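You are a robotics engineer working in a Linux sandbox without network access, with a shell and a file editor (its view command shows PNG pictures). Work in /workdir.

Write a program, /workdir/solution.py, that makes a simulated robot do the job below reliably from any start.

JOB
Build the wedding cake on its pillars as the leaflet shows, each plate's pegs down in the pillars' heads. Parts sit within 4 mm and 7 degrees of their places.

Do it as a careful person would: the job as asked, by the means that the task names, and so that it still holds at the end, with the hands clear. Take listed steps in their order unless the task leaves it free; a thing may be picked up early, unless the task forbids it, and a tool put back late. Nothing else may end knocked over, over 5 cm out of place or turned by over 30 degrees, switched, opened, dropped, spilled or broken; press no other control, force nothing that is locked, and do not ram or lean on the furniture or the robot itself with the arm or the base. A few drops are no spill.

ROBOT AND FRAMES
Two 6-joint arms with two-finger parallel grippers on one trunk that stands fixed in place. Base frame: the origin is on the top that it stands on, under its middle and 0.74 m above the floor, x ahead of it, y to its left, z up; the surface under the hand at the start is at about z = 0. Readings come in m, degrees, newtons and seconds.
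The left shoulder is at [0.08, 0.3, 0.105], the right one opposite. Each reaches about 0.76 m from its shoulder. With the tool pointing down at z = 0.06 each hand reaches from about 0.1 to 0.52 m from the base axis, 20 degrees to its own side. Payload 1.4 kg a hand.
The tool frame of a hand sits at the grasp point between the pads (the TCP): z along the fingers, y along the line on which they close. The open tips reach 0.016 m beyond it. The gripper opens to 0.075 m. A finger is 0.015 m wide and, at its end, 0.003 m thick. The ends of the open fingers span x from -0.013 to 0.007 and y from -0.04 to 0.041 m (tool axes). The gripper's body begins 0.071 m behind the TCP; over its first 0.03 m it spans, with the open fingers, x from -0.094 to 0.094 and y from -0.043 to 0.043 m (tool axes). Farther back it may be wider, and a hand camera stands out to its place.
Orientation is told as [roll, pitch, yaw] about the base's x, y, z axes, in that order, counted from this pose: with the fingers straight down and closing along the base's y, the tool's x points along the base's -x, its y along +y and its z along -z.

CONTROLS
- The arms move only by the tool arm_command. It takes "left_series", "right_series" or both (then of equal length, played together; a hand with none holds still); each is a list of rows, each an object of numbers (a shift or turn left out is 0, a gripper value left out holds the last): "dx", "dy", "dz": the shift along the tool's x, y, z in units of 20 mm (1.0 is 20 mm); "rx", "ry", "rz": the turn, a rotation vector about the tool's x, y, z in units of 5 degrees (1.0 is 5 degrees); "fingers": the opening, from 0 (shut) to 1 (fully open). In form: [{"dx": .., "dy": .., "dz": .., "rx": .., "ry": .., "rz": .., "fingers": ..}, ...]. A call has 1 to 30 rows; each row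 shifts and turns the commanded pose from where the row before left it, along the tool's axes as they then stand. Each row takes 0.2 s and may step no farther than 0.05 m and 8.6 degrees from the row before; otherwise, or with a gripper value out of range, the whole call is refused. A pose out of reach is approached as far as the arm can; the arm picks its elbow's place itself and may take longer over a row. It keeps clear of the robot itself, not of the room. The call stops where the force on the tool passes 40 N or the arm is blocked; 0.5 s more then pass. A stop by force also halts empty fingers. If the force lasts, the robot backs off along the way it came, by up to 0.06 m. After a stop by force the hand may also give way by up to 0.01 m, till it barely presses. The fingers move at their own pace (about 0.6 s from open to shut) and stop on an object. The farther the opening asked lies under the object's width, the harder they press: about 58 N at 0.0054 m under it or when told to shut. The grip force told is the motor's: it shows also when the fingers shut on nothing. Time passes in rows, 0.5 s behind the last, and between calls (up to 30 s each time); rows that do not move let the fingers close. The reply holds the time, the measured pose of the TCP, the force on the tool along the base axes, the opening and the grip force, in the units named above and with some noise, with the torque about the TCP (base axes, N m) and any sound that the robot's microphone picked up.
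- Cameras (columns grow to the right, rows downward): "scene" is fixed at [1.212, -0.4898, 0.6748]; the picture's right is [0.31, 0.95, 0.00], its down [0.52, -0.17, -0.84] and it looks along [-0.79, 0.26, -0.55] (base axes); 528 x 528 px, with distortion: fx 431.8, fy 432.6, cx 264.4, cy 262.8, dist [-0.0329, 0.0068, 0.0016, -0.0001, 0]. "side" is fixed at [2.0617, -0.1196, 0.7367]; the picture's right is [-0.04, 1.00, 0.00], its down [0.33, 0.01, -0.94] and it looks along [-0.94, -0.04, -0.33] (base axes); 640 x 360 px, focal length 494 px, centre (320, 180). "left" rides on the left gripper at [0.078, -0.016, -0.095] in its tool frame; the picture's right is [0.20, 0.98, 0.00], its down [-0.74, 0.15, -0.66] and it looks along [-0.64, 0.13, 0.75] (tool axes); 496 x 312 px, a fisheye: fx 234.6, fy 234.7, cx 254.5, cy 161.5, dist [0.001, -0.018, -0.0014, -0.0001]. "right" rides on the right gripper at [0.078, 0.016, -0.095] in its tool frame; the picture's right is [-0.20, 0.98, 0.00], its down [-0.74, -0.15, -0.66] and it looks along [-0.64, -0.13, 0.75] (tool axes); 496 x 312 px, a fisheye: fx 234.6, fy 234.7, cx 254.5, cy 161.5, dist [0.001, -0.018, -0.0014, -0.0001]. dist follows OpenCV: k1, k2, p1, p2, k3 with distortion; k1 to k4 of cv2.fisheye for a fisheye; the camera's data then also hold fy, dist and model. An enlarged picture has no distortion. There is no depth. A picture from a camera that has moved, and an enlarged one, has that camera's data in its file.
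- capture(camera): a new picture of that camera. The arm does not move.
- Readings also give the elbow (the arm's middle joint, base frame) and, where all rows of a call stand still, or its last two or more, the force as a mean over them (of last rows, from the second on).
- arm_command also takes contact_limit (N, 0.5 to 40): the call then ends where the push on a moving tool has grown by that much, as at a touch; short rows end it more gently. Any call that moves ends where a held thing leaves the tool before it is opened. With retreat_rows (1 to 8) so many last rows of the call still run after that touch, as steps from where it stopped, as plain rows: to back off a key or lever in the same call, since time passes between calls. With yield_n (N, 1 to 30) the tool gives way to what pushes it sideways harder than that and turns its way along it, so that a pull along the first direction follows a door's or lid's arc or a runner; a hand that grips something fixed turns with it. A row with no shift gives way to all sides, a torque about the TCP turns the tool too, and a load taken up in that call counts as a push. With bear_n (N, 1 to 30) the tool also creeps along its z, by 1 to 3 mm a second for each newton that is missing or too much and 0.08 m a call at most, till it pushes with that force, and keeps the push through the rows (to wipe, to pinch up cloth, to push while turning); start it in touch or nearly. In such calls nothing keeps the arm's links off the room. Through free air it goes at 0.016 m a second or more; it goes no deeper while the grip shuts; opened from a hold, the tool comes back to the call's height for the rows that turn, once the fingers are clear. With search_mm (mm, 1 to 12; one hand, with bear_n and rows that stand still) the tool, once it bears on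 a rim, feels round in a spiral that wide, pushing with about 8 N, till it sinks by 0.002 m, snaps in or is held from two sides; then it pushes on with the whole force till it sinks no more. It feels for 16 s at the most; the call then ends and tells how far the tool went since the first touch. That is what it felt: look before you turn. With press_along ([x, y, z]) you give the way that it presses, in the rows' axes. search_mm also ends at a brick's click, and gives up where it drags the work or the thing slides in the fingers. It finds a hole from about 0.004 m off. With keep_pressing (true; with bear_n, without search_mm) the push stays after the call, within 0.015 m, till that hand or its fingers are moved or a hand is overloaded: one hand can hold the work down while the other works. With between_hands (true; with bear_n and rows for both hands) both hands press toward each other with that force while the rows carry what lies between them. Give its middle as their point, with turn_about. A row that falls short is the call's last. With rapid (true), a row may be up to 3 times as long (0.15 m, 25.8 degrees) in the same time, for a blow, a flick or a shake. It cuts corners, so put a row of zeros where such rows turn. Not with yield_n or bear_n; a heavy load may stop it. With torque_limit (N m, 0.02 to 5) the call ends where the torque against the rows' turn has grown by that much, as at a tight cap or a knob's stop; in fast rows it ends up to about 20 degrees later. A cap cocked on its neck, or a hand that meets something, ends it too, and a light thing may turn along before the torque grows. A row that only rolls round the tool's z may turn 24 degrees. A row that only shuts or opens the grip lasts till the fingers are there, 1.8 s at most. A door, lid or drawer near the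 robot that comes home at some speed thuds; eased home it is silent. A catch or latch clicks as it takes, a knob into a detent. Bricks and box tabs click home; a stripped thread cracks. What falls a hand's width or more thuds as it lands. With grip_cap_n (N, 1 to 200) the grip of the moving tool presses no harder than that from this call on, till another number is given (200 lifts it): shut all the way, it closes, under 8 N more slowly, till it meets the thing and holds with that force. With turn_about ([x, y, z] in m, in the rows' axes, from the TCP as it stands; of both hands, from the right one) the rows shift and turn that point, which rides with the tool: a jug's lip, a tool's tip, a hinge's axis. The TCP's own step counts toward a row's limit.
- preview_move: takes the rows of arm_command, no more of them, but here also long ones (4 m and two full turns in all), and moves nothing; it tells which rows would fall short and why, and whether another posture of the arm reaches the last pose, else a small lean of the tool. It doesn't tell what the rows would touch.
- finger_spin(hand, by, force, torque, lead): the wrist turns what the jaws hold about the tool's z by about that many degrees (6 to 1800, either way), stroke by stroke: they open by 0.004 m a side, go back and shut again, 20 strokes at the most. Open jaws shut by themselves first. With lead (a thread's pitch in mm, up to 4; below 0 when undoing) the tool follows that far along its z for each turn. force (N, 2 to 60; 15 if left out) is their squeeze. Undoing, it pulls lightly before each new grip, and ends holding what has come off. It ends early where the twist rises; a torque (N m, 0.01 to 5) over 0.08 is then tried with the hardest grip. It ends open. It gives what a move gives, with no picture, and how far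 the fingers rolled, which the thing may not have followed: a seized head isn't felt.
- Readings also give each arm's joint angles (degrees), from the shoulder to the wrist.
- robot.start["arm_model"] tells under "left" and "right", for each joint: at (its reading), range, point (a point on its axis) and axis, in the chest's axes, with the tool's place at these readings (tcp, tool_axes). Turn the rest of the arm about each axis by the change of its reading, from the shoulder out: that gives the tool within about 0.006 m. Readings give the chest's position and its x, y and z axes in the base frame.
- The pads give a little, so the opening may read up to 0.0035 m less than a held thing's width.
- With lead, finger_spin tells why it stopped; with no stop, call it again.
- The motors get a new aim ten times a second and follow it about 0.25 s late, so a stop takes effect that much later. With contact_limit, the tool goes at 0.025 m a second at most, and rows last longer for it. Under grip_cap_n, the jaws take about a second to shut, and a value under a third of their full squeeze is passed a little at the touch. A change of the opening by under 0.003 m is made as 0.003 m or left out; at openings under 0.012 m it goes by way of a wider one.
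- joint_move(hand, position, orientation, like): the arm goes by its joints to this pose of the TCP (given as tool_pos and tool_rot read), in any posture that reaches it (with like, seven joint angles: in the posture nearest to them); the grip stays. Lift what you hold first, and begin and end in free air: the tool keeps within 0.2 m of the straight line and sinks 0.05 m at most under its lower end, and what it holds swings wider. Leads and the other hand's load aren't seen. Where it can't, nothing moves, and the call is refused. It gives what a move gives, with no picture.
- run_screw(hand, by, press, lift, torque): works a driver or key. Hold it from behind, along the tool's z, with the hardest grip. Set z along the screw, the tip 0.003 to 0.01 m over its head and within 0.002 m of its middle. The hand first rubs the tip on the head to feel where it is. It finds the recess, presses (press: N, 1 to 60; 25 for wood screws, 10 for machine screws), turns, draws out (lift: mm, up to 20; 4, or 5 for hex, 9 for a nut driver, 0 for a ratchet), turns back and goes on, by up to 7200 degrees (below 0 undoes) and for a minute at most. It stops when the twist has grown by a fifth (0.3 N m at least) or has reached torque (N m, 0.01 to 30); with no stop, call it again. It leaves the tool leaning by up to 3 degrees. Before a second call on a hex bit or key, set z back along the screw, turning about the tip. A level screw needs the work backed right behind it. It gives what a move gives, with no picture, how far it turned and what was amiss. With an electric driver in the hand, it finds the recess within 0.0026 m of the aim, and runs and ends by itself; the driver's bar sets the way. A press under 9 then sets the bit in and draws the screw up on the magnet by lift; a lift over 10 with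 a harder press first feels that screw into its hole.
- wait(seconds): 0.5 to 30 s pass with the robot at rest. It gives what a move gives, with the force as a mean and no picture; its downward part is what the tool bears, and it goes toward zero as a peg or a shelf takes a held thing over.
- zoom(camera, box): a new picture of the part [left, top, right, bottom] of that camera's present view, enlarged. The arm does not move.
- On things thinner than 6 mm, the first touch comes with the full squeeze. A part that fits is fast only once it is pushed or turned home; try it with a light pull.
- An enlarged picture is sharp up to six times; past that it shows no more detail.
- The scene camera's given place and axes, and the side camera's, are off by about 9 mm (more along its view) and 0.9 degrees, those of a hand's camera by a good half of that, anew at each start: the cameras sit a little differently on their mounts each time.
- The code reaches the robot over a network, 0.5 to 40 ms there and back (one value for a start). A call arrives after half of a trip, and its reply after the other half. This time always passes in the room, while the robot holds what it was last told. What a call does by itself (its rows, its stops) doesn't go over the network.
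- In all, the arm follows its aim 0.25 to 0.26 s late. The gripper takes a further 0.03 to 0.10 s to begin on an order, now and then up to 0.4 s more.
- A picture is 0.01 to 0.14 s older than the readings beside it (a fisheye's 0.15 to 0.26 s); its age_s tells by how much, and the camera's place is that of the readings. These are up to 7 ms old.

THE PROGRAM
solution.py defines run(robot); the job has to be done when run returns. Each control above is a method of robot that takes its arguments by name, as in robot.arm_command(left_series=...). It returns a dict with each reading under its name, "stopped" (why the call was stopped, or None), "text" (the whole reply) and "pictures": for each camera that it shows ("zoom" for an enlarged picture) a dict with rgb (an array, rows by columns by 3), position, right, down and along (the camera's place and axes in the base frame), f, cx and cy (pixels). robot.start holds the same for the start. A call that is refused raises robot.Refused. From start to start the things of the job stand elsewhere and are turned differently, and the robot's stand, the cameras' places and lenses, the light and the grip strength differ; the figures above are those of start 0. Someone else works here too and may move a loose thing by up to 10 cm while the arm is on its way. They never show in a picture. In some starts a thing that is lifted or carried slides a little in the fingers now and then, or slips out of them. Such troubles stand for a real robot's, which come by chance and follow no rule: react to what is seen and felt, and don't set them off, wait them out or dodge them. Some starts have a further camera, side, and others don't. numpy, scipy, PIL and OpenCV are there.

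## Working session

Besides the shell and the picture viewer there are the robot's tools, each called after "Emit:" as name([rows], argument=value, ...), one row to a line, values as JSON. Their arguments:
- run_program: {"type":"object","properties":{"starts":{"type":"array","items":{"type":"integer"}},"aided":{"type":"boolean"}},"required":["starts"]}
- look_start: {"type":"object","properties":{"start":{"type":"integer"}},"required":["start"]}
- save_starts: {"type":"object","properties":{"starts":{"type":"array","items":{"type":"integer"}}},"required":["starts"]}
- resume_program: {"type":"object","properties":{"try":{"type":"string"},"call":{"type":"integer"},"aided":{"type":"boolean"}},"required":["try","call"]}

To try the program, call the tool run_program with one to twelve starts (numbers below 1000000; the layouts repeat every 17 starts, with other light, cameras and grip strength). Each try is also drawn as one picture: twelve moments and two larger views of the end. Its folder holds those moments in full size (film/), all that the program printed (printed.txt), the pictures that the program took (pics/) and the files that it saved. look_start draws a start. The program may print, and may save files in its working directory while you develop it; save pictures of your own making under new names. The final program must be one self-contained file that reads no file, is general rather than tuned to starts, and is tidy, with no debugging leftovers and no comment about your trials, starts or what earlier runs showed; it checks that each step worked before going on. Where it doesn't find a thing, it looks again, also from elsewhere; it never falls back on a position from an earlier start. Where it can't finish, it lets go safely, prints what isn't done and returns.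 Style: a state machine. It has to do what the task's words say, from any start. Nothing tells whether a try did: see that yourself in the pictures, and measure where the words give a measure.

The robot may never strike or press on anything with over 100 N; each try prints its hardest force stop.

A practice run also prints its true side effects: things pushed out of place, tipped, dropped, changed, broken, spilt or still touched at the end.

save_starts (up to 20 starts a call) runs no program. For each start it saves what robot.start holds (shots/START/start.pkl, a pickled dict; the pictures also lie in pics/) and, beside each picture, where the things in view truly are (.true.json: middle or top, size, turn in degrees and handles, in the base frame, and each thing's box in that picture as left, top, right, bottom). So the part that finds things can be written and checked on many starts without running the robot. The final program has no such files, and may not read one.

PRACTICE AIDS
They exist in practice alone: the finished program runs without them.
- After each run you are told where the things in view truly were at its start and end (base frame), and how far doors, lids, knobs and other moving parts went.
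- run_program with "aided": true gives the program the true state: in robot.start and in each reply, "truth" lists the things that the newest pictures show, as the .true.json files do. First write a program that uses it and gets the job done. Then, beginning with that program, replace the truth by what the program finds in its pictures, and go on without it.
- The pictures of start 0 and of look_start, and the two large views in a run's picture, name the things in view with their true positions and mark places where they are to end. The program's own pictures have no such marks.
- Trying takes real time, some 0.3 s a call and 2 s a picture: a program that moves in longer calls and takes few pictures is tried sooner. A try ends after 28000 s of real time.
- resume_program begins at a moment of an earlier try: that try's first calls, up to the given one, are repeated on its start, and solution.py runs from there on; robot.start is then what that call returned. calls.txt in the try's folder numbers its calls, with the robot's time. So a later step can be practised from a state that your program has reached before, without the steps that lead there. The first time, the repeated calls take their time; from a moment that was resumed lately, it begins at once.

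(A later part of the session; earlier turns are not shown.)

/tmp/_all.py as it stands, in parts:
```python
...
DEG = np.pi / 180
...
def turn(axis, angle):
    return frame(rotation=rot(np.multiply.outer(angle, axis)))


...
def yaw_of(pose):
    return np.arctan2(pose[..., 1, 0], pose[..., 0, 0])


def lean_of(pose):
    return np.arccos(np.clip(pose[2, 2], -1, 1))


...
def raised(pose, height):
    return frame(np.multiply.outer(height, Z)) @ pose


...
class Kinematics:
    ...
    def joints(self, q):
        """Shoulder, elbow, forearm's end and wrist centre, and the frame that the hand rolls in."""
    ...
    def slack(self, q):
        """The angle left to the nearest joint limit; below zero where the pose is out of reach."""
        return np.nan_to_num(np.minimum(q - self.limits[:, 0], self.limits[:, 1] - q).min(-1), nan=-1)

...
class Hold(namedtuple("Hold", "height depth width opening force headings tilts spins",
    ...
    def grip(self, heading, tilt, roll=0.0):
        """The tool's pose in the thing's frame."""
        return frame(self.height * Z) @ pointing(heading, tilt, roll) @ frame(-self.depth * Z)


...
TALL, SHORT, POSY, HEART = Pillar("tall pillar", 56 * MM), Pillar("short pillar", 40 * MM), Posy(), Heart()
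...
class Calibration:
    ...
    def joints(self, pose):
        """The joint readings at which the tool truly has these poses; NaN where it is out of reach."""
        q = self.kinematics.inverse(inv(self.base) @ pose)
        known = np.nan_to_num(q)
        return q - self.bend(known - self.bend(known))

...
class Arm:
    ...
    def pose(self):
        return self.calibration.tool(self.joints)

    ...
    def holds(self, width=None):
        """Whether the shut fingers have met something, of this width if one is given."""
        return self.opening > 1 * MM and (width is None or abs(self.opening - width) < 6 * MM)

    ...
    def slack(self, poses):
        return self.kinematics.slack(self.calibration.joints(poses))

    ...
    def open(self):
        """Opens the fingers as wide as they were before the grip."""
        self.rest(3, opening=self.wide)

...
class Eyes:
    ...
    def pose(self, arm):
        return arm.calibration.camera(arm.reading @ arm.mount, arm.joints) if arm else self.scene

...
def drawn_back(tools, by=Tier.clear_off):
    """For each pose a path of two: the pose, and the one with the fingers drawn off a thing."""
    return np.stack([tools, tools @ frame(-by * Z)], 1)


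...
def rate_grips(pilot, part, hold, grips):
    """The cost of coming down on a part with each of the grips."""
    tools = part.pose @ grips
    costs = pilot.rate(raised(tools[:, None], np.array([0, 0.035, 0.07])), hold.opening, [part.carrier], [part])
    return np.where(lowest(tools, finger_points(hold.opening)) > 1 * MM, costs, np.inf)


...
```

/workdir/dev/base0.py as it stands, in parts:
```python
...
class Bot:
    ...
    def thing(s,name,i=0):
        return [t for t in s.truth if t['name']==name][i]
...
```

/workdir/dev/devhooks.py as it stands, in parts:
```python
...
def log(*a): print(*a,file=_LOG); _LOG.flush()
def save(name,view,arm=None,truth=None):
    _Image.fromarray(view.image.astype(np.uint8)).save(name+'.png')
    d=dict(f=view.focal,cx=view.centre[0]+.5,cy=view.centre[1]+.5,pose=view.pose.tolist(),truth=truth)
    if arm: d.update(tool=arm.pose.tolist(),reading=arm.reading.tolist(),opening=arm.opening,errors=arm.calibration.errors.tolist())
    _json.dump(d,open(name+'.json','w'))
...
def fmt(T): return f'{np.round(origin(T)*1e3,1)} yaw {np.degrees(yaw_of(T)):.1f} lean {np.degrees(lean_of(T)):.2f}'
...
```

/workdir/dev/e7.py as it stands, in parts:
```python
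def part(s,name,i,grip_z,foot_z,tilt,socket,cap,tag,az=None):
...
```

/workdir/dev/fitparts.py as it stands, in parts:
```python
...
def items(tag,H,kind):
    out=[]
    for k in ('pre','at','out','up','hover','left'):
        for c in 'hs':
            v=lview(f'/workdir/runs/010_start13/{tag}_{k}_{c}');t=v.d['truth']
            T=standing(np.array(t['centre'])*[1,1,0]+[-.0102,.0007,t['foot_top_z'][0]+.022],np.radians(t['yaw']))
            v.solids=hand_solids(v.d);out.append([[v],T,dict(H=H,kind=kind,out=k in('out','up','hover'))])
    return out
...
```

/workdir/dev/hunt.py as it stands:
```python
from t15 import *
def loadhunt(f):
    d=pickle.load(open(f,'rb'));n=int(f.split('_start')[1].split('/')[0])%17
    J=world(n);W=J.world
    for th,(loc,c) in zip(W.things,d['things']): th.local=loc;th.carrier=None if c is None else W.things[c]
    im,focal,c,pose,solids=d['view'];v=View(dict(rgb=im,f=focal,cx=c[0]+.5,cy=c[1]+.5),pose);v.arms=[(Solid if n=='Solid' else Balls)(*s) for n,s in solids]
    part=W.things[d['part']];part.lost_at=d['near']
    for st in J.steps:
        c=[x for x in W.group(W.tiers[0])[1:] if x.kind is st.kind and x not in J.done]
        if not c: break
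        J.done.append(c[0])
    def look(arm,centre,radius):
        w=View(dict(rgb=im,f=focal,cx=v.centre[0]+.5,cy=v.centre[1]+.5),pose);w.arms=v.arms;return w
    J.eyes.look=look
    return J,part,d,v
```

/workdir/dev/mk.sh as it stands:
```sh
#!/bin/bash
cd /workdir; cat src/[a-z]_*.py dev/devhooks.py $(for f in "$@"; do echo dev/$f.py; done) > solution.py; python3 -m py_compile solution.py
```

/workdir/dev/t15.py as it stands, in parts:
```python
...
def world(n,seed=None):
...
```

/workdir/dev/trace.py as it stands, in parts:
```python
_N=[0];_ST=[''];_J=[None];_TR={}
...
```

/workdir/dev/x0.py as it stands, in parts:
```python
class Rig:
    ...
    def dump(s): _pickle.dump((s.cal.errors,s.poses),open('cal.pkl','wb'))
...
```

View /workdir/runs/024_start1000/film.png

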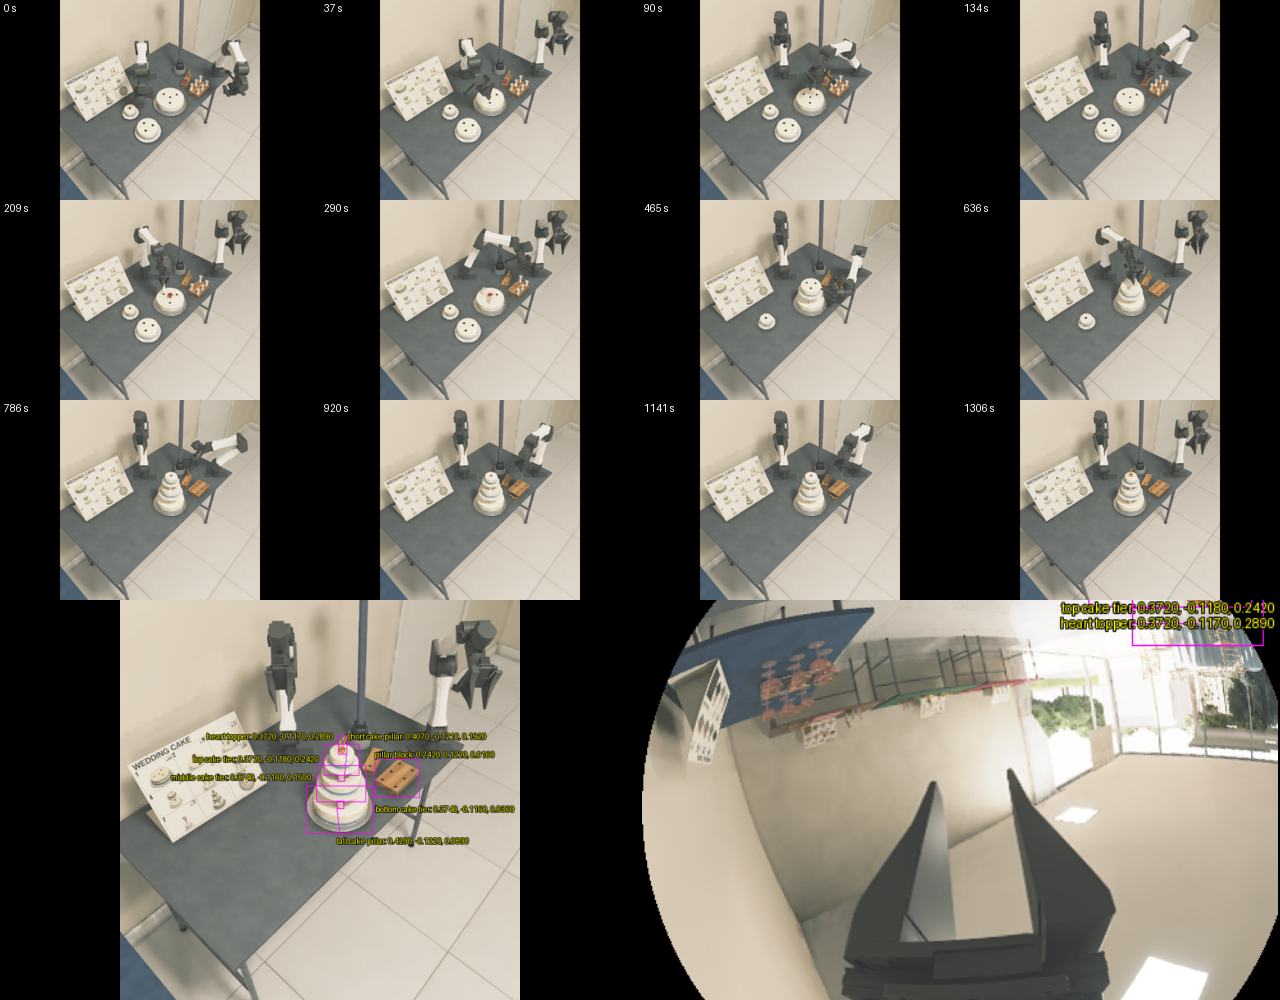

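View /workdir/runs/024_start1010/film.png

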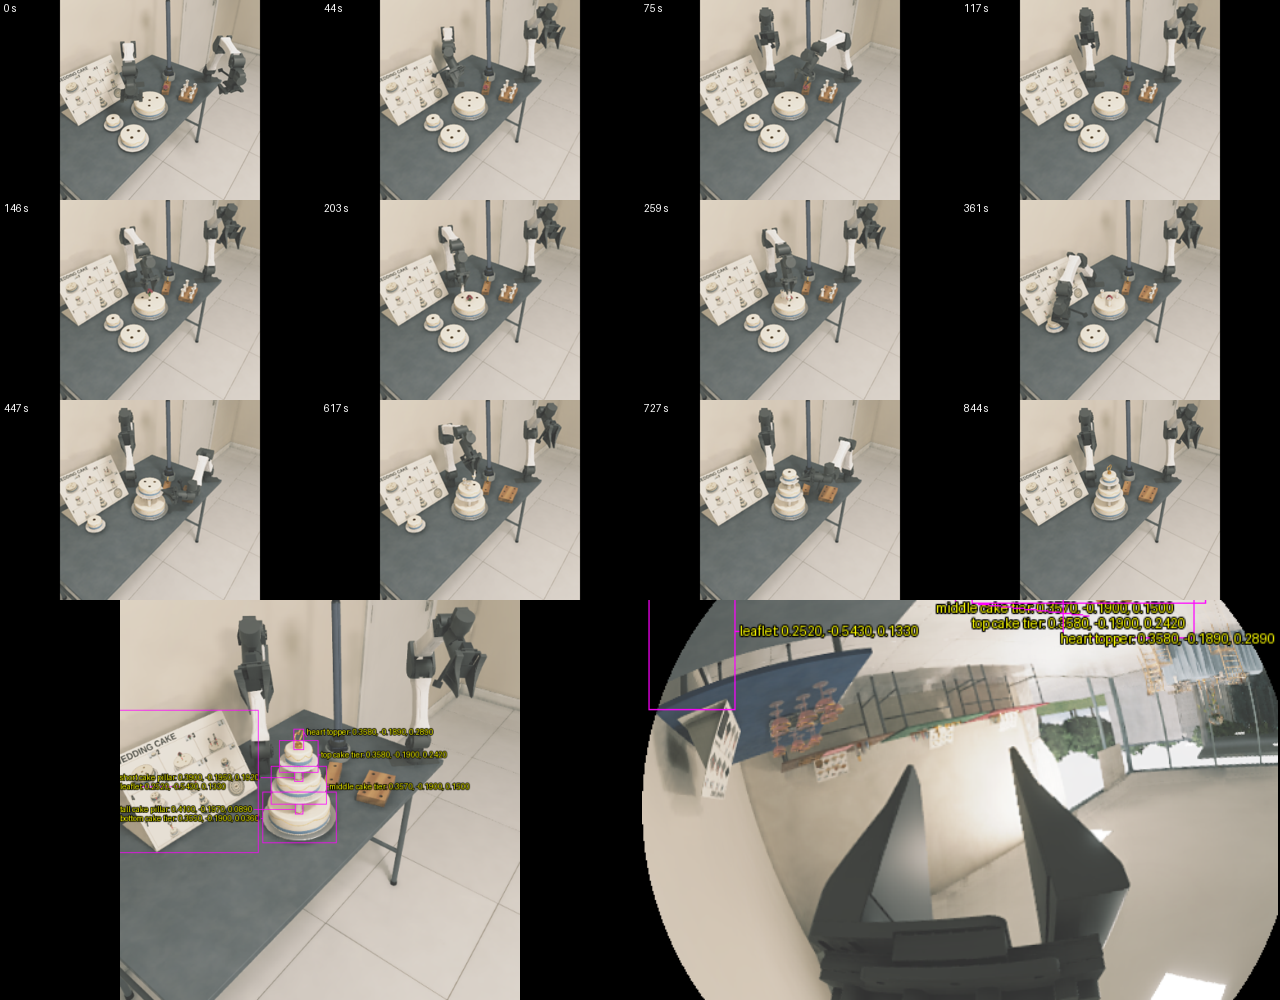

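```bash
cd /workdir/runs/024_start1000; awk '$2>745 && $4!="arm_command"' calls.txt | awk '{printf "%s:%s ", $1,$2} END{print ""}'; ls pics | grep png | sort -n | tail -175 | tr '\n' ' '; cat /tmp/mont.py; cat pics/997_zoom.json | head -c 600
```

```text
670:745.4 675:748.7 679:751.7 690:765.2 693:772.7 700:784.2 701:784.3 707:788.5 708:788.5 712:791.0 713:791.1 717:793.4 718:793.5 724:797.2 725:797.3 731:801.2 732:801.4 739:813.0 754:841.4 757:847.5 758:850.3 759:850.8 760:851.1 761:851.5 764:855.1 765:857.7 766:858.0 767:858.5 768:858.9 772:867.7 773:870.7 774:871.1 775:871.5 776:871.9 779:875.7 780:878.7 781:879.0 782:879.4 783:879.7 785:883.8 786:887.1 787:887.6 790:892.4 791:896.0 792:896.4 793:896.9 794:897.4 795:897.9 798:901.1 799:905.0 800:905.6 801:906.2 802:906.7 803:907.2 807:916.2 808:920.1 809:920.9 810:921.4 811:921.7 812:922.0 815:926.1 816:929.9 817:930.6 818:931.2 819:931.5 820:932.1 822:936.1 823:939.2 824:940.0 825:940.5 826:941.0 827:941.5 828:942.0 829:944.9 830:945.6 831:946.1 832:946.4 833:946.8 834:947.3 835:948.8 836:949.2 837:949.7 838:950.1 839:950.7 840:954.0 841:954.5 842:954.9 843:955.5 844:956.0 845:959.8 846:960.3 847:960.8 848:961.4 851:967.8 852:970.9 853:971.4 854:971.8 855:972.2 858:975.7 859:979.3 860:979.8 861:980.3 862:980.7 866:989.9 867:994.0 868:994.5 869:995.0 870:995.5 873:999.4 874:1003.2 875:1003.7 876:1004.2 877:1004.7 881:1014.2 882:1018.4 883:1019.1 884:1019.7 885:1020.2 886:1020.5 889:1022.6 890:1026.3 891:1026.9 892:1027.3 893:1027.6 894:1028.0 898:1038.5 899:1041.7 900:1042.3 901:1042.6 902:1043.0 903:1043.4 907:1056.0 910:1061.5 911:1065.4 912:1065.8 913:1066.3 914:1067.0 917:1070.6 918:1074.2 919:1074.7 920:1075.2 921:1075.7 925:1085.1 926:1088.6 927:1089.0 928:1089.5 929:1089.9 932:1093.8 933:1097.2 934:1097.6 935:1098.0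 936:1098.4 938:1102.5 939:1106.5 940:1106.9 943:1111.8 944:1116.4 945:1117.1 946:1117.7 947:1118.2 948:1118.9 951:1122.4 952:1126.2 953:1126.8 954:1127.3 955:1127.8 956:1128.3 960:1137.3 961:1141.4 962:1141.9 963:1142.5 964:1143.2 965:1143.7 968:1147.7 969:1151.3 970:1151.9 971:1152.4 972:1152.8 973:1153.2 975:1157.3 977:1166.5 983:1170.7 988:1174.5 1000:1186.8 1004:1196.0 1019:1228.5 1022:1232.3 1023:1235.6 1024:1235.9 1025:1236.2 1026:1236.6 1029:1239.8 1030:1243.3 1031:1243.8 1032:1244.2 1033:1244.5 1035:1248.5 1037:1255.7 1043:1259.8 1047:1263.0 1057:1273.6 1062:1282.8 1063:1282.9 1069:1287.0 1070:1287.1 1076:1290.8 1077:1290.9 1091:1302.5 1092:1302.7 1094:1305.1 1095:1305.5 1096:1305.6 
836_zoom.png 837_zoom.png 839_zoom.png 840_zoom.png 841_zoom.png 844_zoom.png 845_zoom.png 846_zoom.png 847_zoom.png 848_zoom.png 849_zoom.png 852_zoom.png 853_zoom.png 854_zoom.png 855_zoom.png 856_zoom.png 857_zoom.png 861_zoom.png 862_zoom.png 864_zoom.png 865_zoom.png 866_zoom.png 867_zoom.png 870_zoom.png 871_zoom.png 872_zoom.png 873_zoom.png 874_zoom.png 875_zoom.png 877_zoom.png 878_zoom.png 879_zoom.png 880_zoom.png 881_zoom.png 882_zoom.png 883_zoom.png 884_zoom.png 885_zoom.png 886_zoom.png 887_zoom.png 888_zoom.png 889_zoom.png 890_zoom.png 891_zoom.png 892_zoom.png 893_zoom.png 894_zoom.png 895_zoom.png 896_zoom.png 897_zoom.png 898_zoom.png 899_zoom.png 900_zoom.png 901_zoom.png 902_zoom.png 903_zoom.png 906_zoom.png 907_zoom.png 909_zoom.png 910_zoom.png 911_zoom.png 914_zoom.png 915_zoom.png 916_zoom.png 917_zoom.png 918_zoom.png 922_zoom.png 923_zoom.png 924_zoom.png 925_zoom.png 926_zoom.png 929_zoom.png 930_zoom.png 931_zoom.png 932_zoom.png 933_zoom.png 937_zoom.png 938_zoom.png 939_zoom.png 940_zoom.png 941_zoom.png 942_zoom.png 946_zoom.png 947_zoom.png 948_zoom.png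 949_zoom.png 950_zoom.png 951_zoom.png 955_zoom.png 956_zoom.png 957_zoom.png 958_zoom.png 959_zoom.png 960_zoom.png 964_zoom.png 967_zoom.png 968_zoom.png 969_zoom.png 970_zoom.png 971_zoom.png 974_zoom.png 975_zoom.png 976_zoom.png 977_zoom.png 978_zoom.png 983_zoom.png 984_zoom.png 985_zoom.png 986_zoom.png 987_zoom.png 990_zoom.png 991_zoom.png 992_zoom.png 993_zoom.png 994_zoom.png 996_zoom.png 997_zoom.png 998_zoom.png 1001_zoom.png 1002_zoom.png 1003_zoom.png 1004_zoom.png 1005_zoom.png 1006_zoom.png 1009_zoom.png 1010_zoom.png 1011_zoom.png 1012_zoom.png 1013_zoom.png 1014_zoom.png 1018_zoom.png 1019_zoom.png 1021_zoom.png 1022_zoom.png 1023_zoom.png 1024_zoom.png 1027_zoom.png 1028_zoom.png 1029_zoom.png 1030_zoom.png 1031_zoom.png 1032_zoom.png 1034_zoom.png 1036_zoom.png 1042_zoom.png 1047_zoom.png 1059_zoom.png 1063_zoom.png 1079_zoom.png 1082_zoom.png 1083_zoom.png 1084_zoom.png 1085_zoom.png 1086_zoom.png 1089_zoom.png 1090_zoom.png 1091_zoom.png 1092_zoom.png 1093_zoom.png 1095_zoom.png 1097_zoom.png 1103_zoom.png 1107_zoom.png 1117_zoom.png 1123_zoom.png 1124_zoom.png 1130_zoom.png 1131_zoom.png 1137_zoom.png 1138_zoom.png 1152_zoom.png 1153_zoom.png 1155_zoom.png 1156_zoom.png 1157_zoom.png import sys
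from PIL import Image
out=sys.argv[1]; n=int(sys.argv[2]); fs=sys.argv[3:]
ims=[Image.open(f).convert('RGB') for f in fs]
w=max(i.width for i in ims); h=max(i.height for i in ims)
W=Image.new('RGB',(w*n,h*((len(ims)+n-1)//n)))
for j,im in enumerate(ims): W.paste(im,((j%n)*w,(j//n)*h))
W.save(out)
{"position": [1.3823, -0.2381, 1.1295], "right": [0.0529, 0.9986, 0.0], "down": [0.7268, -0.0385, -0.6858], "along": [-0.6848, 0.0363, -0.7278], "f": 6838.5, "cx": -559.0, "cy": 117.5, "age_s": 0.036}
```

```bash
cd /workdir/runs/024_start1000; python3 - <<'E'
import glob,re
from PIL import Image,ImageDraw
fs=sorted(glob.glob('pics/*_zoom.png'),key=lambda f:int(re.findall(r'\d+',f)[0]))
calls=[l.split() for l in open('calls.txt') if l.split()[-1]=='zoom']
print(len(fs),len(calls))
m={int(c[0]):(f,c[1]) for c,f in zip(calls,fs)}
def sheet(ids,out,n=5,S=300):
    W=Image.new('RGB',(n*S,S*((len(ids)+n-1)//n)))
    for j,i in enumerate(ids):
        im=Image.open(m[i][0]).convert('RGB');im.thumbnail((S,S));W.paste(im,((j%n)*S,(j//n)*S));ImageDraw.Draw(W).text(((j%n)*S+3,(j//n)*S+3),f'{i} {m[i][1]}s',fill=(255,0,0))
    W.save(out)
sheet([675,679,690,700,701,708,713,718,725,732,739,757,758,764,765,772,773,779,780,785],'/tmp/s1.png')
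sheet([790,791,799,808,816,823,852,859,867,874,882,890,899,911,918,926,933,939,944,952,961,969,970,975,977,983,988,1000,1022,1030],'/tmp/s2.png',6,250)
E
```

```text
362 362
```

View /tmp/s1.png

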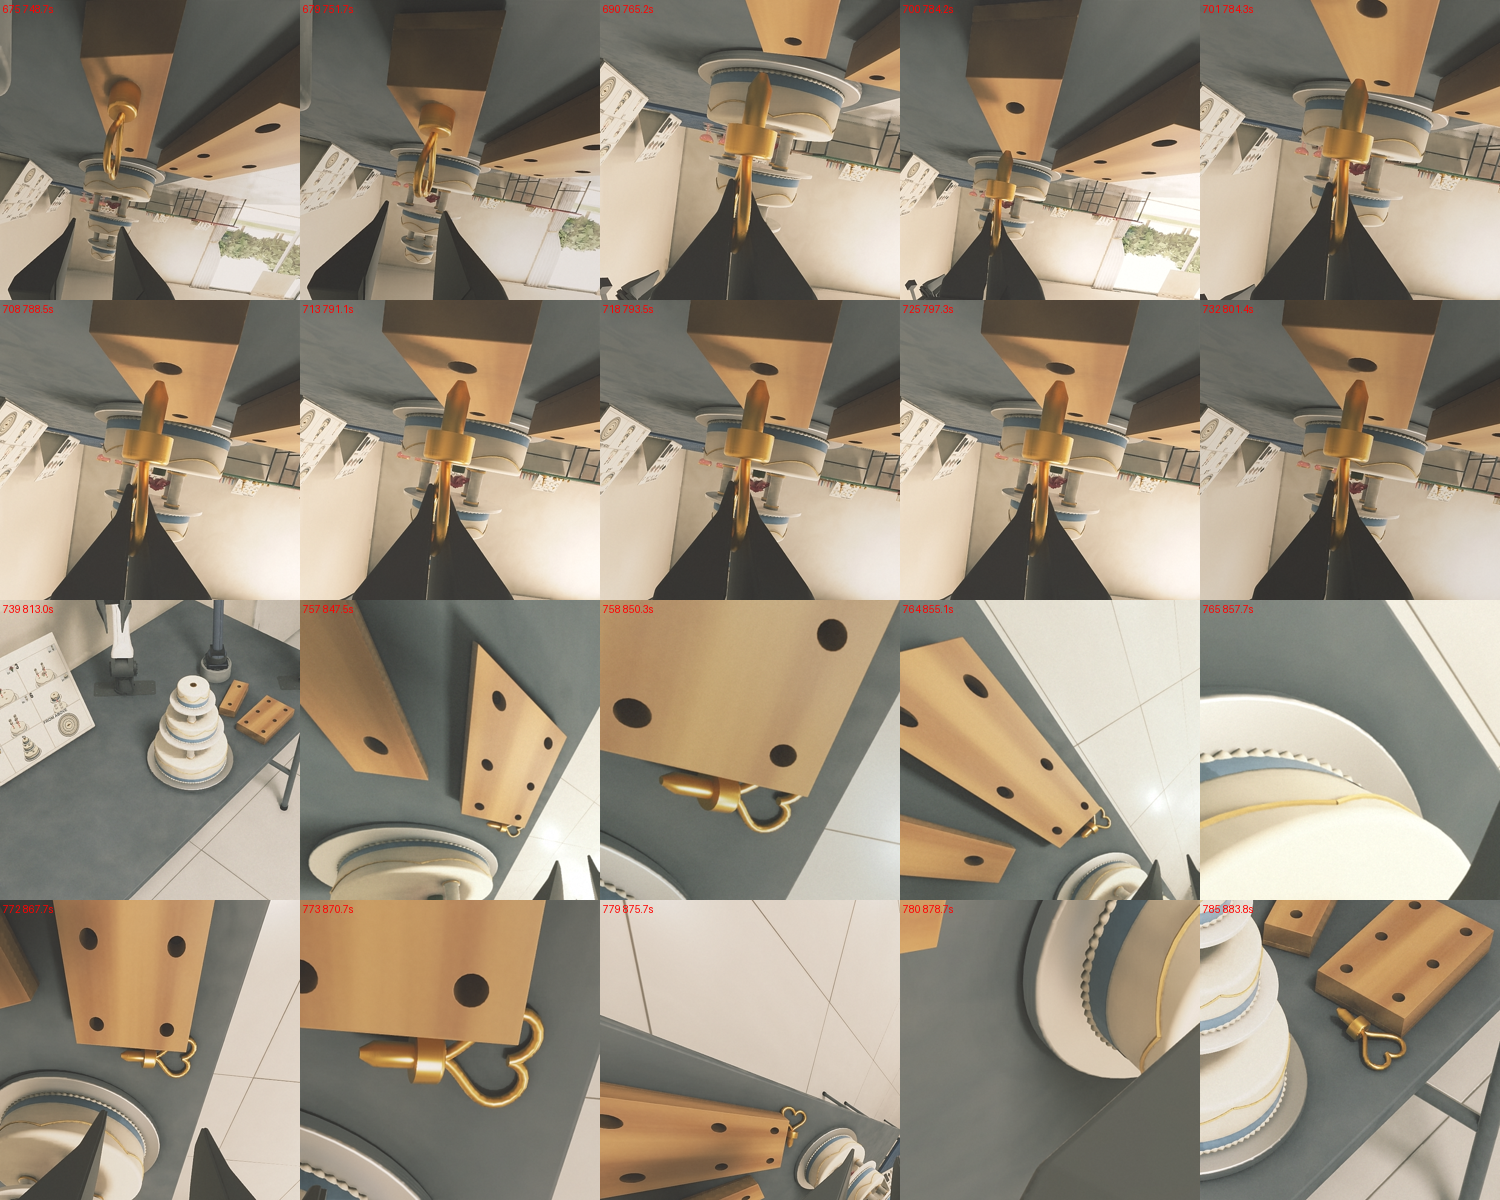

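View /tmp/s2.png

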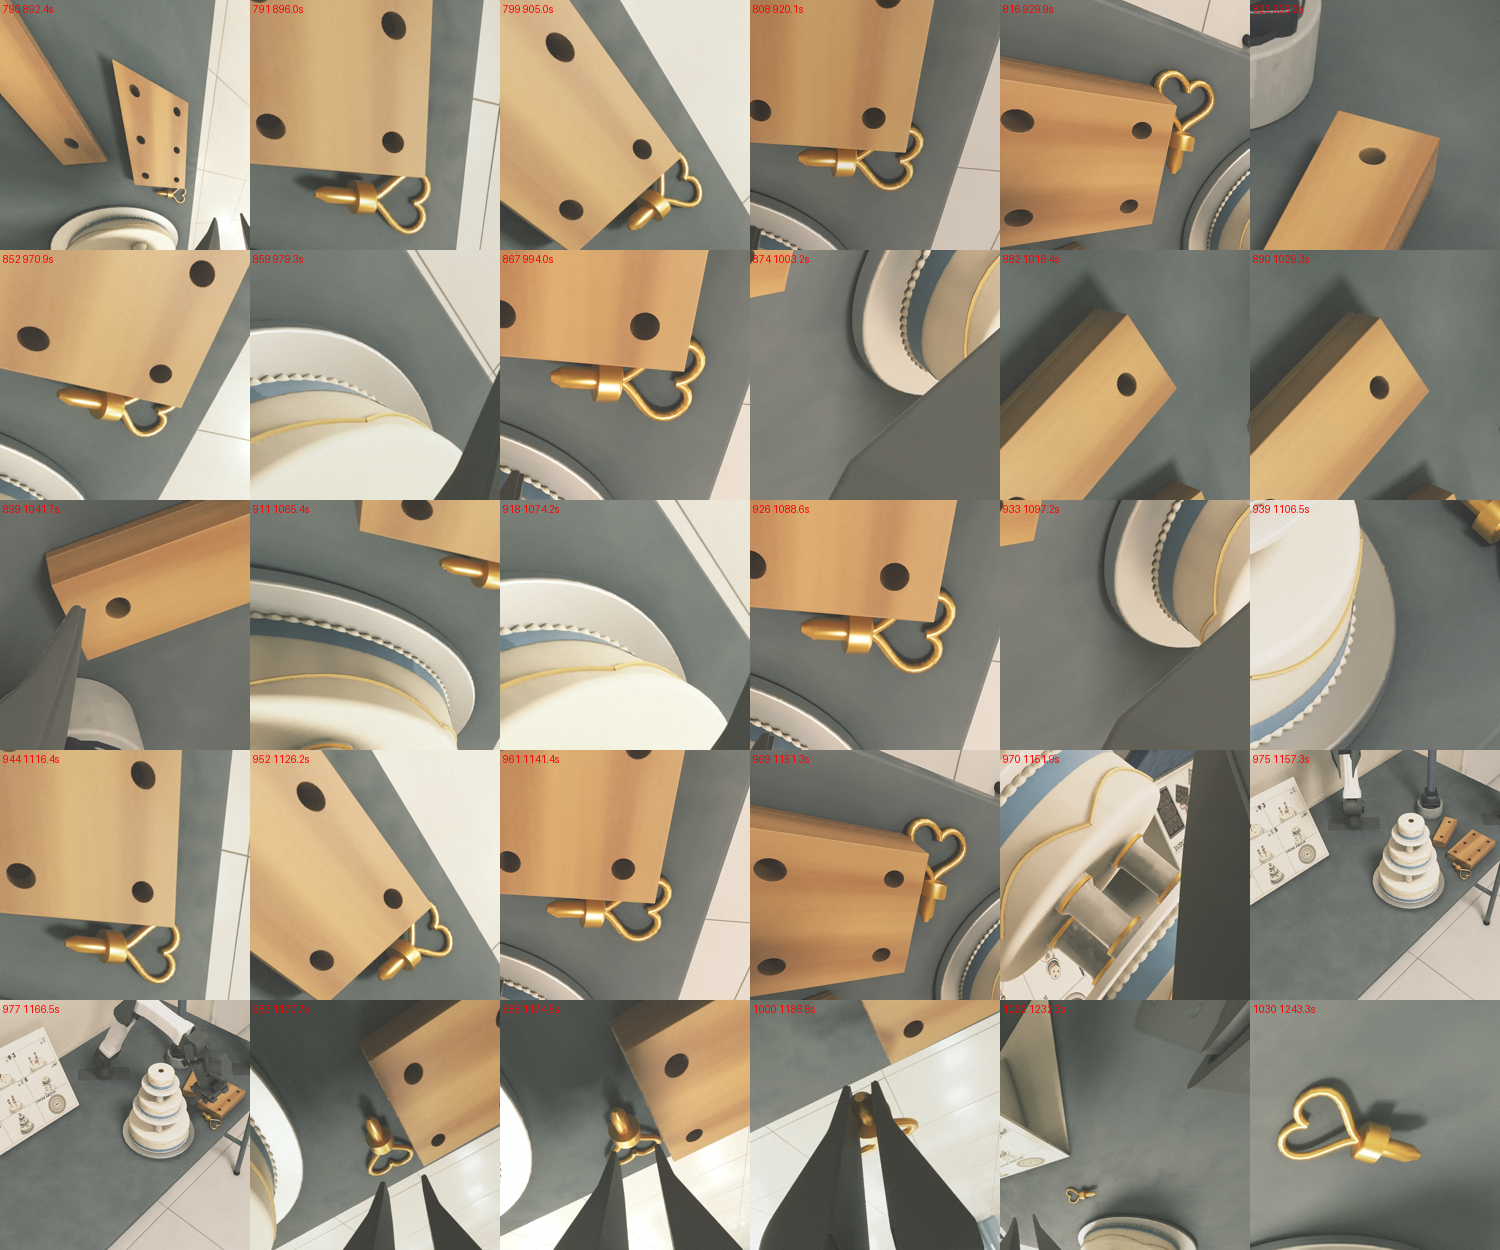

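```bash
cd /workdir; cat >> dev/trace.py <<'E'

_bs=best_seat
def best_seat(pilot,step,thing,grip,opening):
    r=_bs(pilot,step,thing,grip,opening)
    if _ST[0] in('seat','stow'):
        log('    SEATCOST',round(r[0],1),'tilt',180-np.degrees(lean_of(grip)).round(1),'grip',fmt(grip),None if r[1] is None else np.degrees(yaw_of(r[1])).round())
        if thing.kind is HEART: _dump(f'state_{_N[0]:03d}_{_ST[0]}')
    return r
def _dump(n):
    J=_J[0];w=J.world
    _pickle.dump(dict(reply={k:v for k,v in J.eyes.link.reply.items() if k!='pictures'},errors=[a.calibration.errors for a in J.arms],wide=[a.wide for a in J.arms],ground=w.ground,scene=J.eyes.scene,done=[w.things.index(t) for t in J.done],
      things=[(t.local,w.things.index(t.carrier) if t.carrier in w.things else None if t.carrier is None else t.carrier.side,t.lost_at) for t in w.things]),open(n+'.pkl','wb'))
_psd=plan_set_down
def plan_set_down(*a):
    _dump(f'state_{_N[0]:03d}_setdown');r=_psd(*a);log('    SETDOWN',fmt(r[0]));return r
_pp2=plan_pick
def plan_pick(*a):
    if a[1].kind is HEART: _dump(f'state_{_N[0]:03d}_pick')
    return _pp2(*a)
E
dev/mk.sh trace; cat dev/fake.py; cat dev/t36.py
```

```text
from lib import *
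class Fake:
    Refused=KeyError
    def __init__(s,n): s.start=start(n);s.n=n;s.zooms=0
    def zoom(s,camera,box):
        L=s.start['pictures'][camera];l,t,r,b=box;s.zooms+=1
        K=np.array([[L['f'],0,L['cx']-.5],[0,L.get('fy',L['f']),L['cy']-.5],[0,0,1]]);D=np.array(L.get('dist',np.zeros(5)))
        c=np.array([((l+r)/2-L['cx'])/L['f'],((t+b)/2-L['cy'])/L['f'],1]);c/=norm(c)
        x=unit(np.cross(Y,c));R=np.array([x,np.cross(c,x),c]);f=L['f']*528/max(r-l,b-t)/c[2]
        mx,my=cv2.initUndistortRectifyMap(K,D,R,np.array([[f,0,263.5],[0,f,263.5],[0,0,1]]),(528,528),cv2.CV_32FC1)
        A=R@np.array([L['right'],L['down'],L['along']])
        return {**s.start,'pictures':{'zoom':dict(rgb=cv2.remap(L['rgb'],mx,my,cv2.INTER_CUBIC,borderMode=cv2.BORDER_REPLICATE),position=L['position'],right=A[0],down=A[1],along=A[2],f=f,cx=264,cy=264)}}
TN=lambda n:n.replace(' tier',' cake tier').replace(' pillar',' cake pillar')
def tpose(t): return standing(np.array(t['centre'])*[1,1,0],np.radians(t['yaw']))
from hunt import *
import glob,sys
def run(f):
    d=pickle.load(open(f,'rb'));T=[t for t in d['truth'] if t['tilt']>3 or 'pillar' not in t['name']]
    if not T: return
    t=T[0];c=np.array(t['centre'])
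    if np.abs(c-d['near'])[:2].max()>.11: return
    J,part,d,v=loadhunt(f);W=J.world;R=[];m=W.measure
    def mm(*a,**k):
        r=m(*a,**k);R.append((origin(a[4]@frame(part.kind.middle)),r[1]));return r
    W.measure=mm
    F=W.hunt(part,J.arms[0],d['near']);F=F[1] if len(F)==2 else F
    e=origin(F.pose@frame(part.kind.middle))-c
    print(f[14:],t['name'][:5],'tilt',t['tilt'],'vis',v.shows(c[None]+.01*Z),'coarse',[int(norm(x-c)*1e3) for x,_ in R],'merit',[round(g.merit,2) for _,g in R],'err',(e*1e3).round(),'lean',np.degrees(lean_of(F.pose)).round(),flush=True)
for r in sys.argv[1:]:
    for f in sorted(glob.glob(f'/workdir/runs/{r}/*HUNT*.pkl'))[:24]: run(f)
```

Emit:
run_program(starts=[1000], aided=true)

```text
start 1000: the program ran to its end; ended at 845 s after 777 calls; force stops 0; side effects: none; picture: runs/025_start1000/film.png
truly, at the start (base frame, m): bottom cake tier middle [0.374, -0.116, 0.036], turned 144.0 degrees; middle cake tier middle [0.616, -0.281, 0.034], turned 131.0 degrees; top cake tier middle [0.456, -0.402, 0.031], turned 123.0 degrees; tall cake pillar middle [0.265, 0.059, 0.048], turned -44.0 degrees; tall cake pillar middle [0.222, 0.1, 0.048], turned -44.0 degrees; tall cake pillar middle [0.178, 0.142, 0.048], turned -44.0 degrees; short cake pillar middle [0.307, 0.102, 0.04], turned -44.0 degrees; short cake pillar middle [0.263, 0.144, 0.04], turned -44.0 degrees; short cake pillar middle [0.22, 0.185, 0.04], turned -44.0 degrees; rose posy middle [0.185, 0.021, 0.04], turned -27.0 degrees; heart topper middle [0.105, 0.061, 0.048], turned 153.0 degrees; pillar block middle [0.242, 0.122, 0.016], turned 136.0 degrees; leaflet middle [0.297, -0.611, 0.133], turned 131.0 degrees; trimmings block middle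 [0.145, 0.041, 0.016], turned 153.0 degrees
truly, at the end (base frame, m): bottom cake tier middle [0.374, -0.116, 0.036], turned 144.0 degrees; middle cake tier middle [0.374, -0.115, 0.15], turned 144.0 degrees; top cake tier middle [0.373, -0.116, 0.242], turned -95.0 degrees; tall cake pillar middle [0.429, -0.122, 0.089], turned -91.0 degrees; tall cake pillar middle [0.341, -0.16, 0.089], turned -88.0 degrees; tall cake pillar middle [0.351, -0.065, 0.089], turned -55.0 degrees; short cake pillar middle [0.354, -0.143, 0.192], turned -87.0 degrees; short cake pillar middle [0.408, -0.118, 0.192], turned -87.0 degrees; short cake pillar middle [0.36, -0.084, 0.192], turned -80.0 degrees; rose posy middle [0.374, -0.115, 0.081], turned -3.0 degrees; heart topper middle [0.374, -0.116, 0.289], turned -35.0 degrees; pillar block middle [0.242, 0.122, 0.016], turned 136.0 degrees
The cake is built.
```

```bash
cd /workdir/runs/025_start1000; n=$(grep -n "== pick 9" log.txt | cut -d: -f1); tail -n +$n log.txt | cut -c1-220 | grep -v "play[0-9]" | head -50; ls *.pkl | head -20; cat ../../dev/hunt.py
```

```text
== pick 9 t 749.8 cpu 100
    PICK right 7.4 hold (0.036000000000000004, 0) spin -20.0 tilt 65.0 loose False
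    route right 2 [ 61.  -1. 119.  29.  29. -53.]
   127_pick_trimmings_block_right s=0.76 n=220 sh=0.66 [130.8  46.8   0.9] yaw 153.8 lean 0.27 d [-2.9  0.3  0.6] [-0.09 -0.02  0.13] TRUE [-14.   6.  20.] yaw 154.0 tilt 0 
   128_pick_trimmings_block_right s=0.87 n=229 sh=0.69 [131.8  46.6   1. ] yaw 153.5 lean 0.33 d [ 0.9 -0.3  0.1] [-0.14  0.02 -0.24] TRUE [-13.   6.  20.] yaw 154.0 tilt 0 
   129_pick_heart_topper_right s=0.86 n=114 sh=0.73 [ 88.6  65.6 104.8] yaw 133.6 lean 1.22 d [-1.2  0.   0.5] [-0.81 -0.4   0.01] TRUE [-14.   6.   1.] yaw 133.0 tilt 1 inhand [31.4  1.  16.3]
== seat 9 t 778.3 cpu 102
    SEATCOST 4.0 tilt 65.9 grip [-2.  -0.7 35.3] yaw -179.1 lean 114.09 -160.0
    route right 2 [ 47.   8.  54.  76. 143.  38.]
   130_seat_top_tier_right s=0.87 n=217 sh=0.86 [ 360.5 -110.8  211.4] yaw 144.6 lean 0.31 d [-3.8  0.5 -0.9] [ 0.23 -0.8  -0.47] TRUE [-12.   5.   0.] yaw -95.0 tilt 0 
   131_seat_heart_topper_right s=0.84 n=112 sh=0.73 [ 363.2 -111.8  322. ] yaw -14.5 lean 0.92 d [-3.  -0.6  0.2] [-0.58 -0.6   0.02] TRUE [-12.   4.   0.] yaw -15.0 tilt 1 inhand [32.4 -0.4 13.7]
   132_seat_top_tier_right s=0.82 n=227 sh=0.89 [ 361.3 -112.1  211.4] yaw 144.3 lean 0.31 d [ 0.8 -1.3  0.1] [ 0.06 -0.03 -0.3 ] TRUE [-12.   4.   0.] yaw -95.0 tilt 0 
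   133_seat_heart_topper_right s=0.84 n=113 sh=0.73 [ 359.9 -111.4  301.6] yaw -15.4 lean 0.56 d [-0.1  0.3 -0.4] [-0.07  0.19  0.  ] TRUE [-11.   4.   0.] yaw -15.0 tilt 0 inhand [32.8 -0.2 13.7]
   134_seat_top_tier_right s=0.83 n=215 sh=0.84 [ 361.2 -111.5  211.7] yaw 144.4 lean 0.27 d [-0.2  0.6  0.2] [-0.02 -0.03  0.1 ] TRUE [-12.   4.   1.] yaw -95.0 tilt 0 
   135_seat_heart_topper_right s=0.86 n=112 sh=0.73 [ 361.8 -112.   300.7] yaw -15.8 lean 0.30 d [-0.1 -0.2  0.3] [ 0.1 -0.1  0. ] TRUE [-11.   4.   0.] yaw -16.0 tilt 0 inhand [32.5 -0.4 13.5]
== check 9 t 809.4 cpu 104
   136_check_top_tier_right s=0.82 n=186 sh=0.72 [ 361.4 -110.8  211.4] yaw 144.4 lean 0.31 d [ 0.2  0.7 -0.3] [-0.02  0.05 -0.  ] TRUE [-11.   5.   0.] yaw -95.0 tilt 0 
   137_check_heart_topper_right s=0.72 n=124 sh=0.82 [ 362.4 -110.7  273.2] yaw -15.4 lean 0.26 d [ 1.   1.  -0.5] [-0.25 -0.02  0.15] TRUE [-11.   4.   1.] yaw -16.0 tilt 0 
== survey 10 t 810.1 cpu 105
    route right 2 [  0. -20.  70.  65.  90.   0.]
== choose 10 t 813.2 cpu 105
== face_front 10 t 813.2 cpu 105
    TURN left 1.6 spin -20.0 tilt 75.0
    route left 1 [-60.  16.  57.  33.  66.  -5.]
   138_face_front_top_tier_left s=0.65 n=211 sh=0.64 [ 363.4 -111.9  210.8] yaw 143.3 lean 0.31 d [ 2.3 -0.4 -0.9] [-0.43 -0.21 -1.17] TRUE [-10.   4.  -0.] yaw -95.0 tilt 0 
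   139_face_front_top_tier_left s=0.69 n=257 sh=0.77 [ 365.2 -111.3  210.6] yaw 145.2 lean 0.37 d [ 1.8  0.6 -0.2] [-0.07 -0.03  1.94] TRUE [-8.  5. -0.] yaw -95.0 tilt 0 
== check 9 t 839.5 cpu 107
   140_check_top_tier_left s=0.79 n=102 sh=0.41 [ 365.3 -110.9  210.3] yaw 147.3 lean 0.40 d [ 0.1  0.4 -0.3] [ 0.13 -0.31  2.11] TRUE [-8.  5. -1.] yaw -95.0 tilt 0 
   141_check_heart_topper_left s=0.82 n=124 sh=0.83 [ 366.6 -111.5  271.8] yaw -34.8 lean 0.33 d [ 1.4 -0.6 -0.8] [ 0.12 -0.2  -0.02] TRUE [-7.  5. -1.] yaw -35.0 tilt 0 
== survey 10 t 840.2 cpu 107
    route left 1 [  0. -20.  70.  65.  90.   0.]
== choose 10 t 844.4 cpu 108
== inspect 10 t 844.4 cpu 108
   142_inspect_top_tier_scene s=0.93 n=220 sh=0.82 [ 362.3 -110.7  210.5] yaw 144.6 lean 0.06 d [-3.   0.6 -0.1] [ 0.36 -0.06 -0.63] TRUE [-11.   5.  -1.] yaw -95.0 tilt 0 
   143_inspect_heart_topper_scene s=0.78 n=118 sh=0.84 [ 361.3 -110.9  270.9] yaw -35.1 lean 0.74 d [-3.9  0.1 -1.7] [ 0.16 -0.71 -0.28] TRUE [-13.   5.  -2.] yaw -35.0 tilt 0 
138_face_front_top_tier_left.pkl
139_face_front_top_tier_left.pkl
state_126_pick.pkl
state_129_seat.pkl
from t15 import *
def loadhunt(f):
    d=pickle.load(open(f,'rb'));n=int(f.split('_start')[1].split('/')[0])%17
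    J=world(n);W=J.world
    for th,(loc,c) in zip(W.things,d['things']): th.local=loc;th.carrier=None if c is None else W.things[c]
    im,focal,c,pose,solids=d['view'];v=View(dict(rgb=im,f=focal,cx=c[0]+.5,cy=c[1]+.5),pose);v.arms=[(Solid if n=='Solid' else Balls)(*s) for n,s in solids]
    part=W.things[d['part']];part.lost_at=d['near']
    for st in J.steps:
        c=[x for x in W.group(W.tiers[0])[1:] if x.kind is st.kind and x not in J.done]
        if not c: break
        J.done.append(c[0])
    def look(arm,centre,radius):
        w=View(dict(rgb=im,f=focal,cx=v.centre[0]+.5,cy=v.centre[1]+.5),pose);w.arms=v.arms;return w
    J.eyes.look=look
    return J,part,d,v
```

```bash
cd /workdir/dev; cat > state.py <<'E'
from t15 import *
def load(f):
    d=pickle.load(open(f,'rb'));n=int(f.split('_start')[1].split('/')[0])%17
    J=world(n);W=J.world;L=J.eyes.link;L.reply={**L.reply,**d['reply']};A={a.side:a for a in J.arms}
    for a,e,w in zip(J.arms,d['errors'],d['wide']): a.calibration.errors=e;a.wide=w;a.command=a.reading
    for th,(loc,c,lost) in zip(W.things,d['things']): th.local=loc;th.lost_at=lost;th.carrier=None if c is None else A[c] if isinstance(c,str) else W.things[c]
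    W.ground=d['ground'];J.eyes.scene=d['scene'];J.done=[W.things[i] for i in d['done']]
    return J
E
cat > t38.py <<'E'
from state import *
J=load('/workdir/runs/025_start1000/state_126_pick.pkl');st=J.step;part=J.world.parts[-1];hold=HEART.holds[0]
for p in J.pilots:
  for h,t in itertools.product(hold.headings,hold.tilts):
    g=hold.grip(h,t);c,S=best_seat(p,st,part,g,hold.opening);cs=rate_grips(p,part,hold,turn(Z,hold.spins)@g)
    if np.isfinite(c+cs.min()):
        tools=st.carrier.pose@S@g;paths=np.concatenate([raised(tools,np.array([0,.031,.062])),drawn_back(tools[None],.03)[0,1:]]);q=p.arm.calibration.joints(paths)
        print(p.arm.side,np.degrees([h,t]).round(),'seat %.1f grip %.1f tot %.1f'%(c,cs.min(),c+cs.min()+.5*abs(t-35*DEG)),'yaw',np.degrees(yaw_of(S)).round(),'slack',np.degrees(p.arm.kinematics.slack(q)).round(),np.degrees(q[-1]).round(),
          'pert',[round(best_seat(p,st,part,g@turn(Y,a*DEG),hold.opening)[0],1) for a in (-6,-3,3,6)],'gslack',np.degrees(p.arm.kinematics.slack(p.arm.calibration.joints(raised(part.pose@turn(Z,hold.spins[cs.argmin()])@g,np.array([0,.07]))))).round())
print(np.degrees(J.arms[1].kinematics.limits).round())
E
python3 t38.py
```

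```text
right [ 0. 55.] seat 5.6 grip 1.9 tot 7.7 yaw -130.0 slack [34. 26. 17. 28.] [ 37.  -9.  79.  60. 107.  12.] pert [np.float64(5.6), np.float64(5.6), np.float64(5.8), np.float64(8.4)] gslack [37. 37.]
right [ 0. 65.] seat 4.1 grip 3.1 tot 7.4 yaw -160.0 slack [28. 20. 10. 19.] [ 52.  -0.  74.  69. 145.  45.] pert [np.float64(3.8), np.float64(3.8), np.float64(5.2), np.float64(5.6)] gslack [27. 27.]
left [180.  65.] seat 4.4 grip 2.8 tot 7.4 yaw -20.0 slack [45. 32.  9. 49.] [-52.  10.  70.  34.  93.   3.] pert [np.float64(1.6), np.float64(1.7), np.float64(inf), np.float64(inf)] gslack [15. 14.]
[[-173.  148.]
 [ -55.  118.]
 [  21.  175.]
 [ -88.   88.]
 [   2.  178.]
 [-118.  118.]]
```

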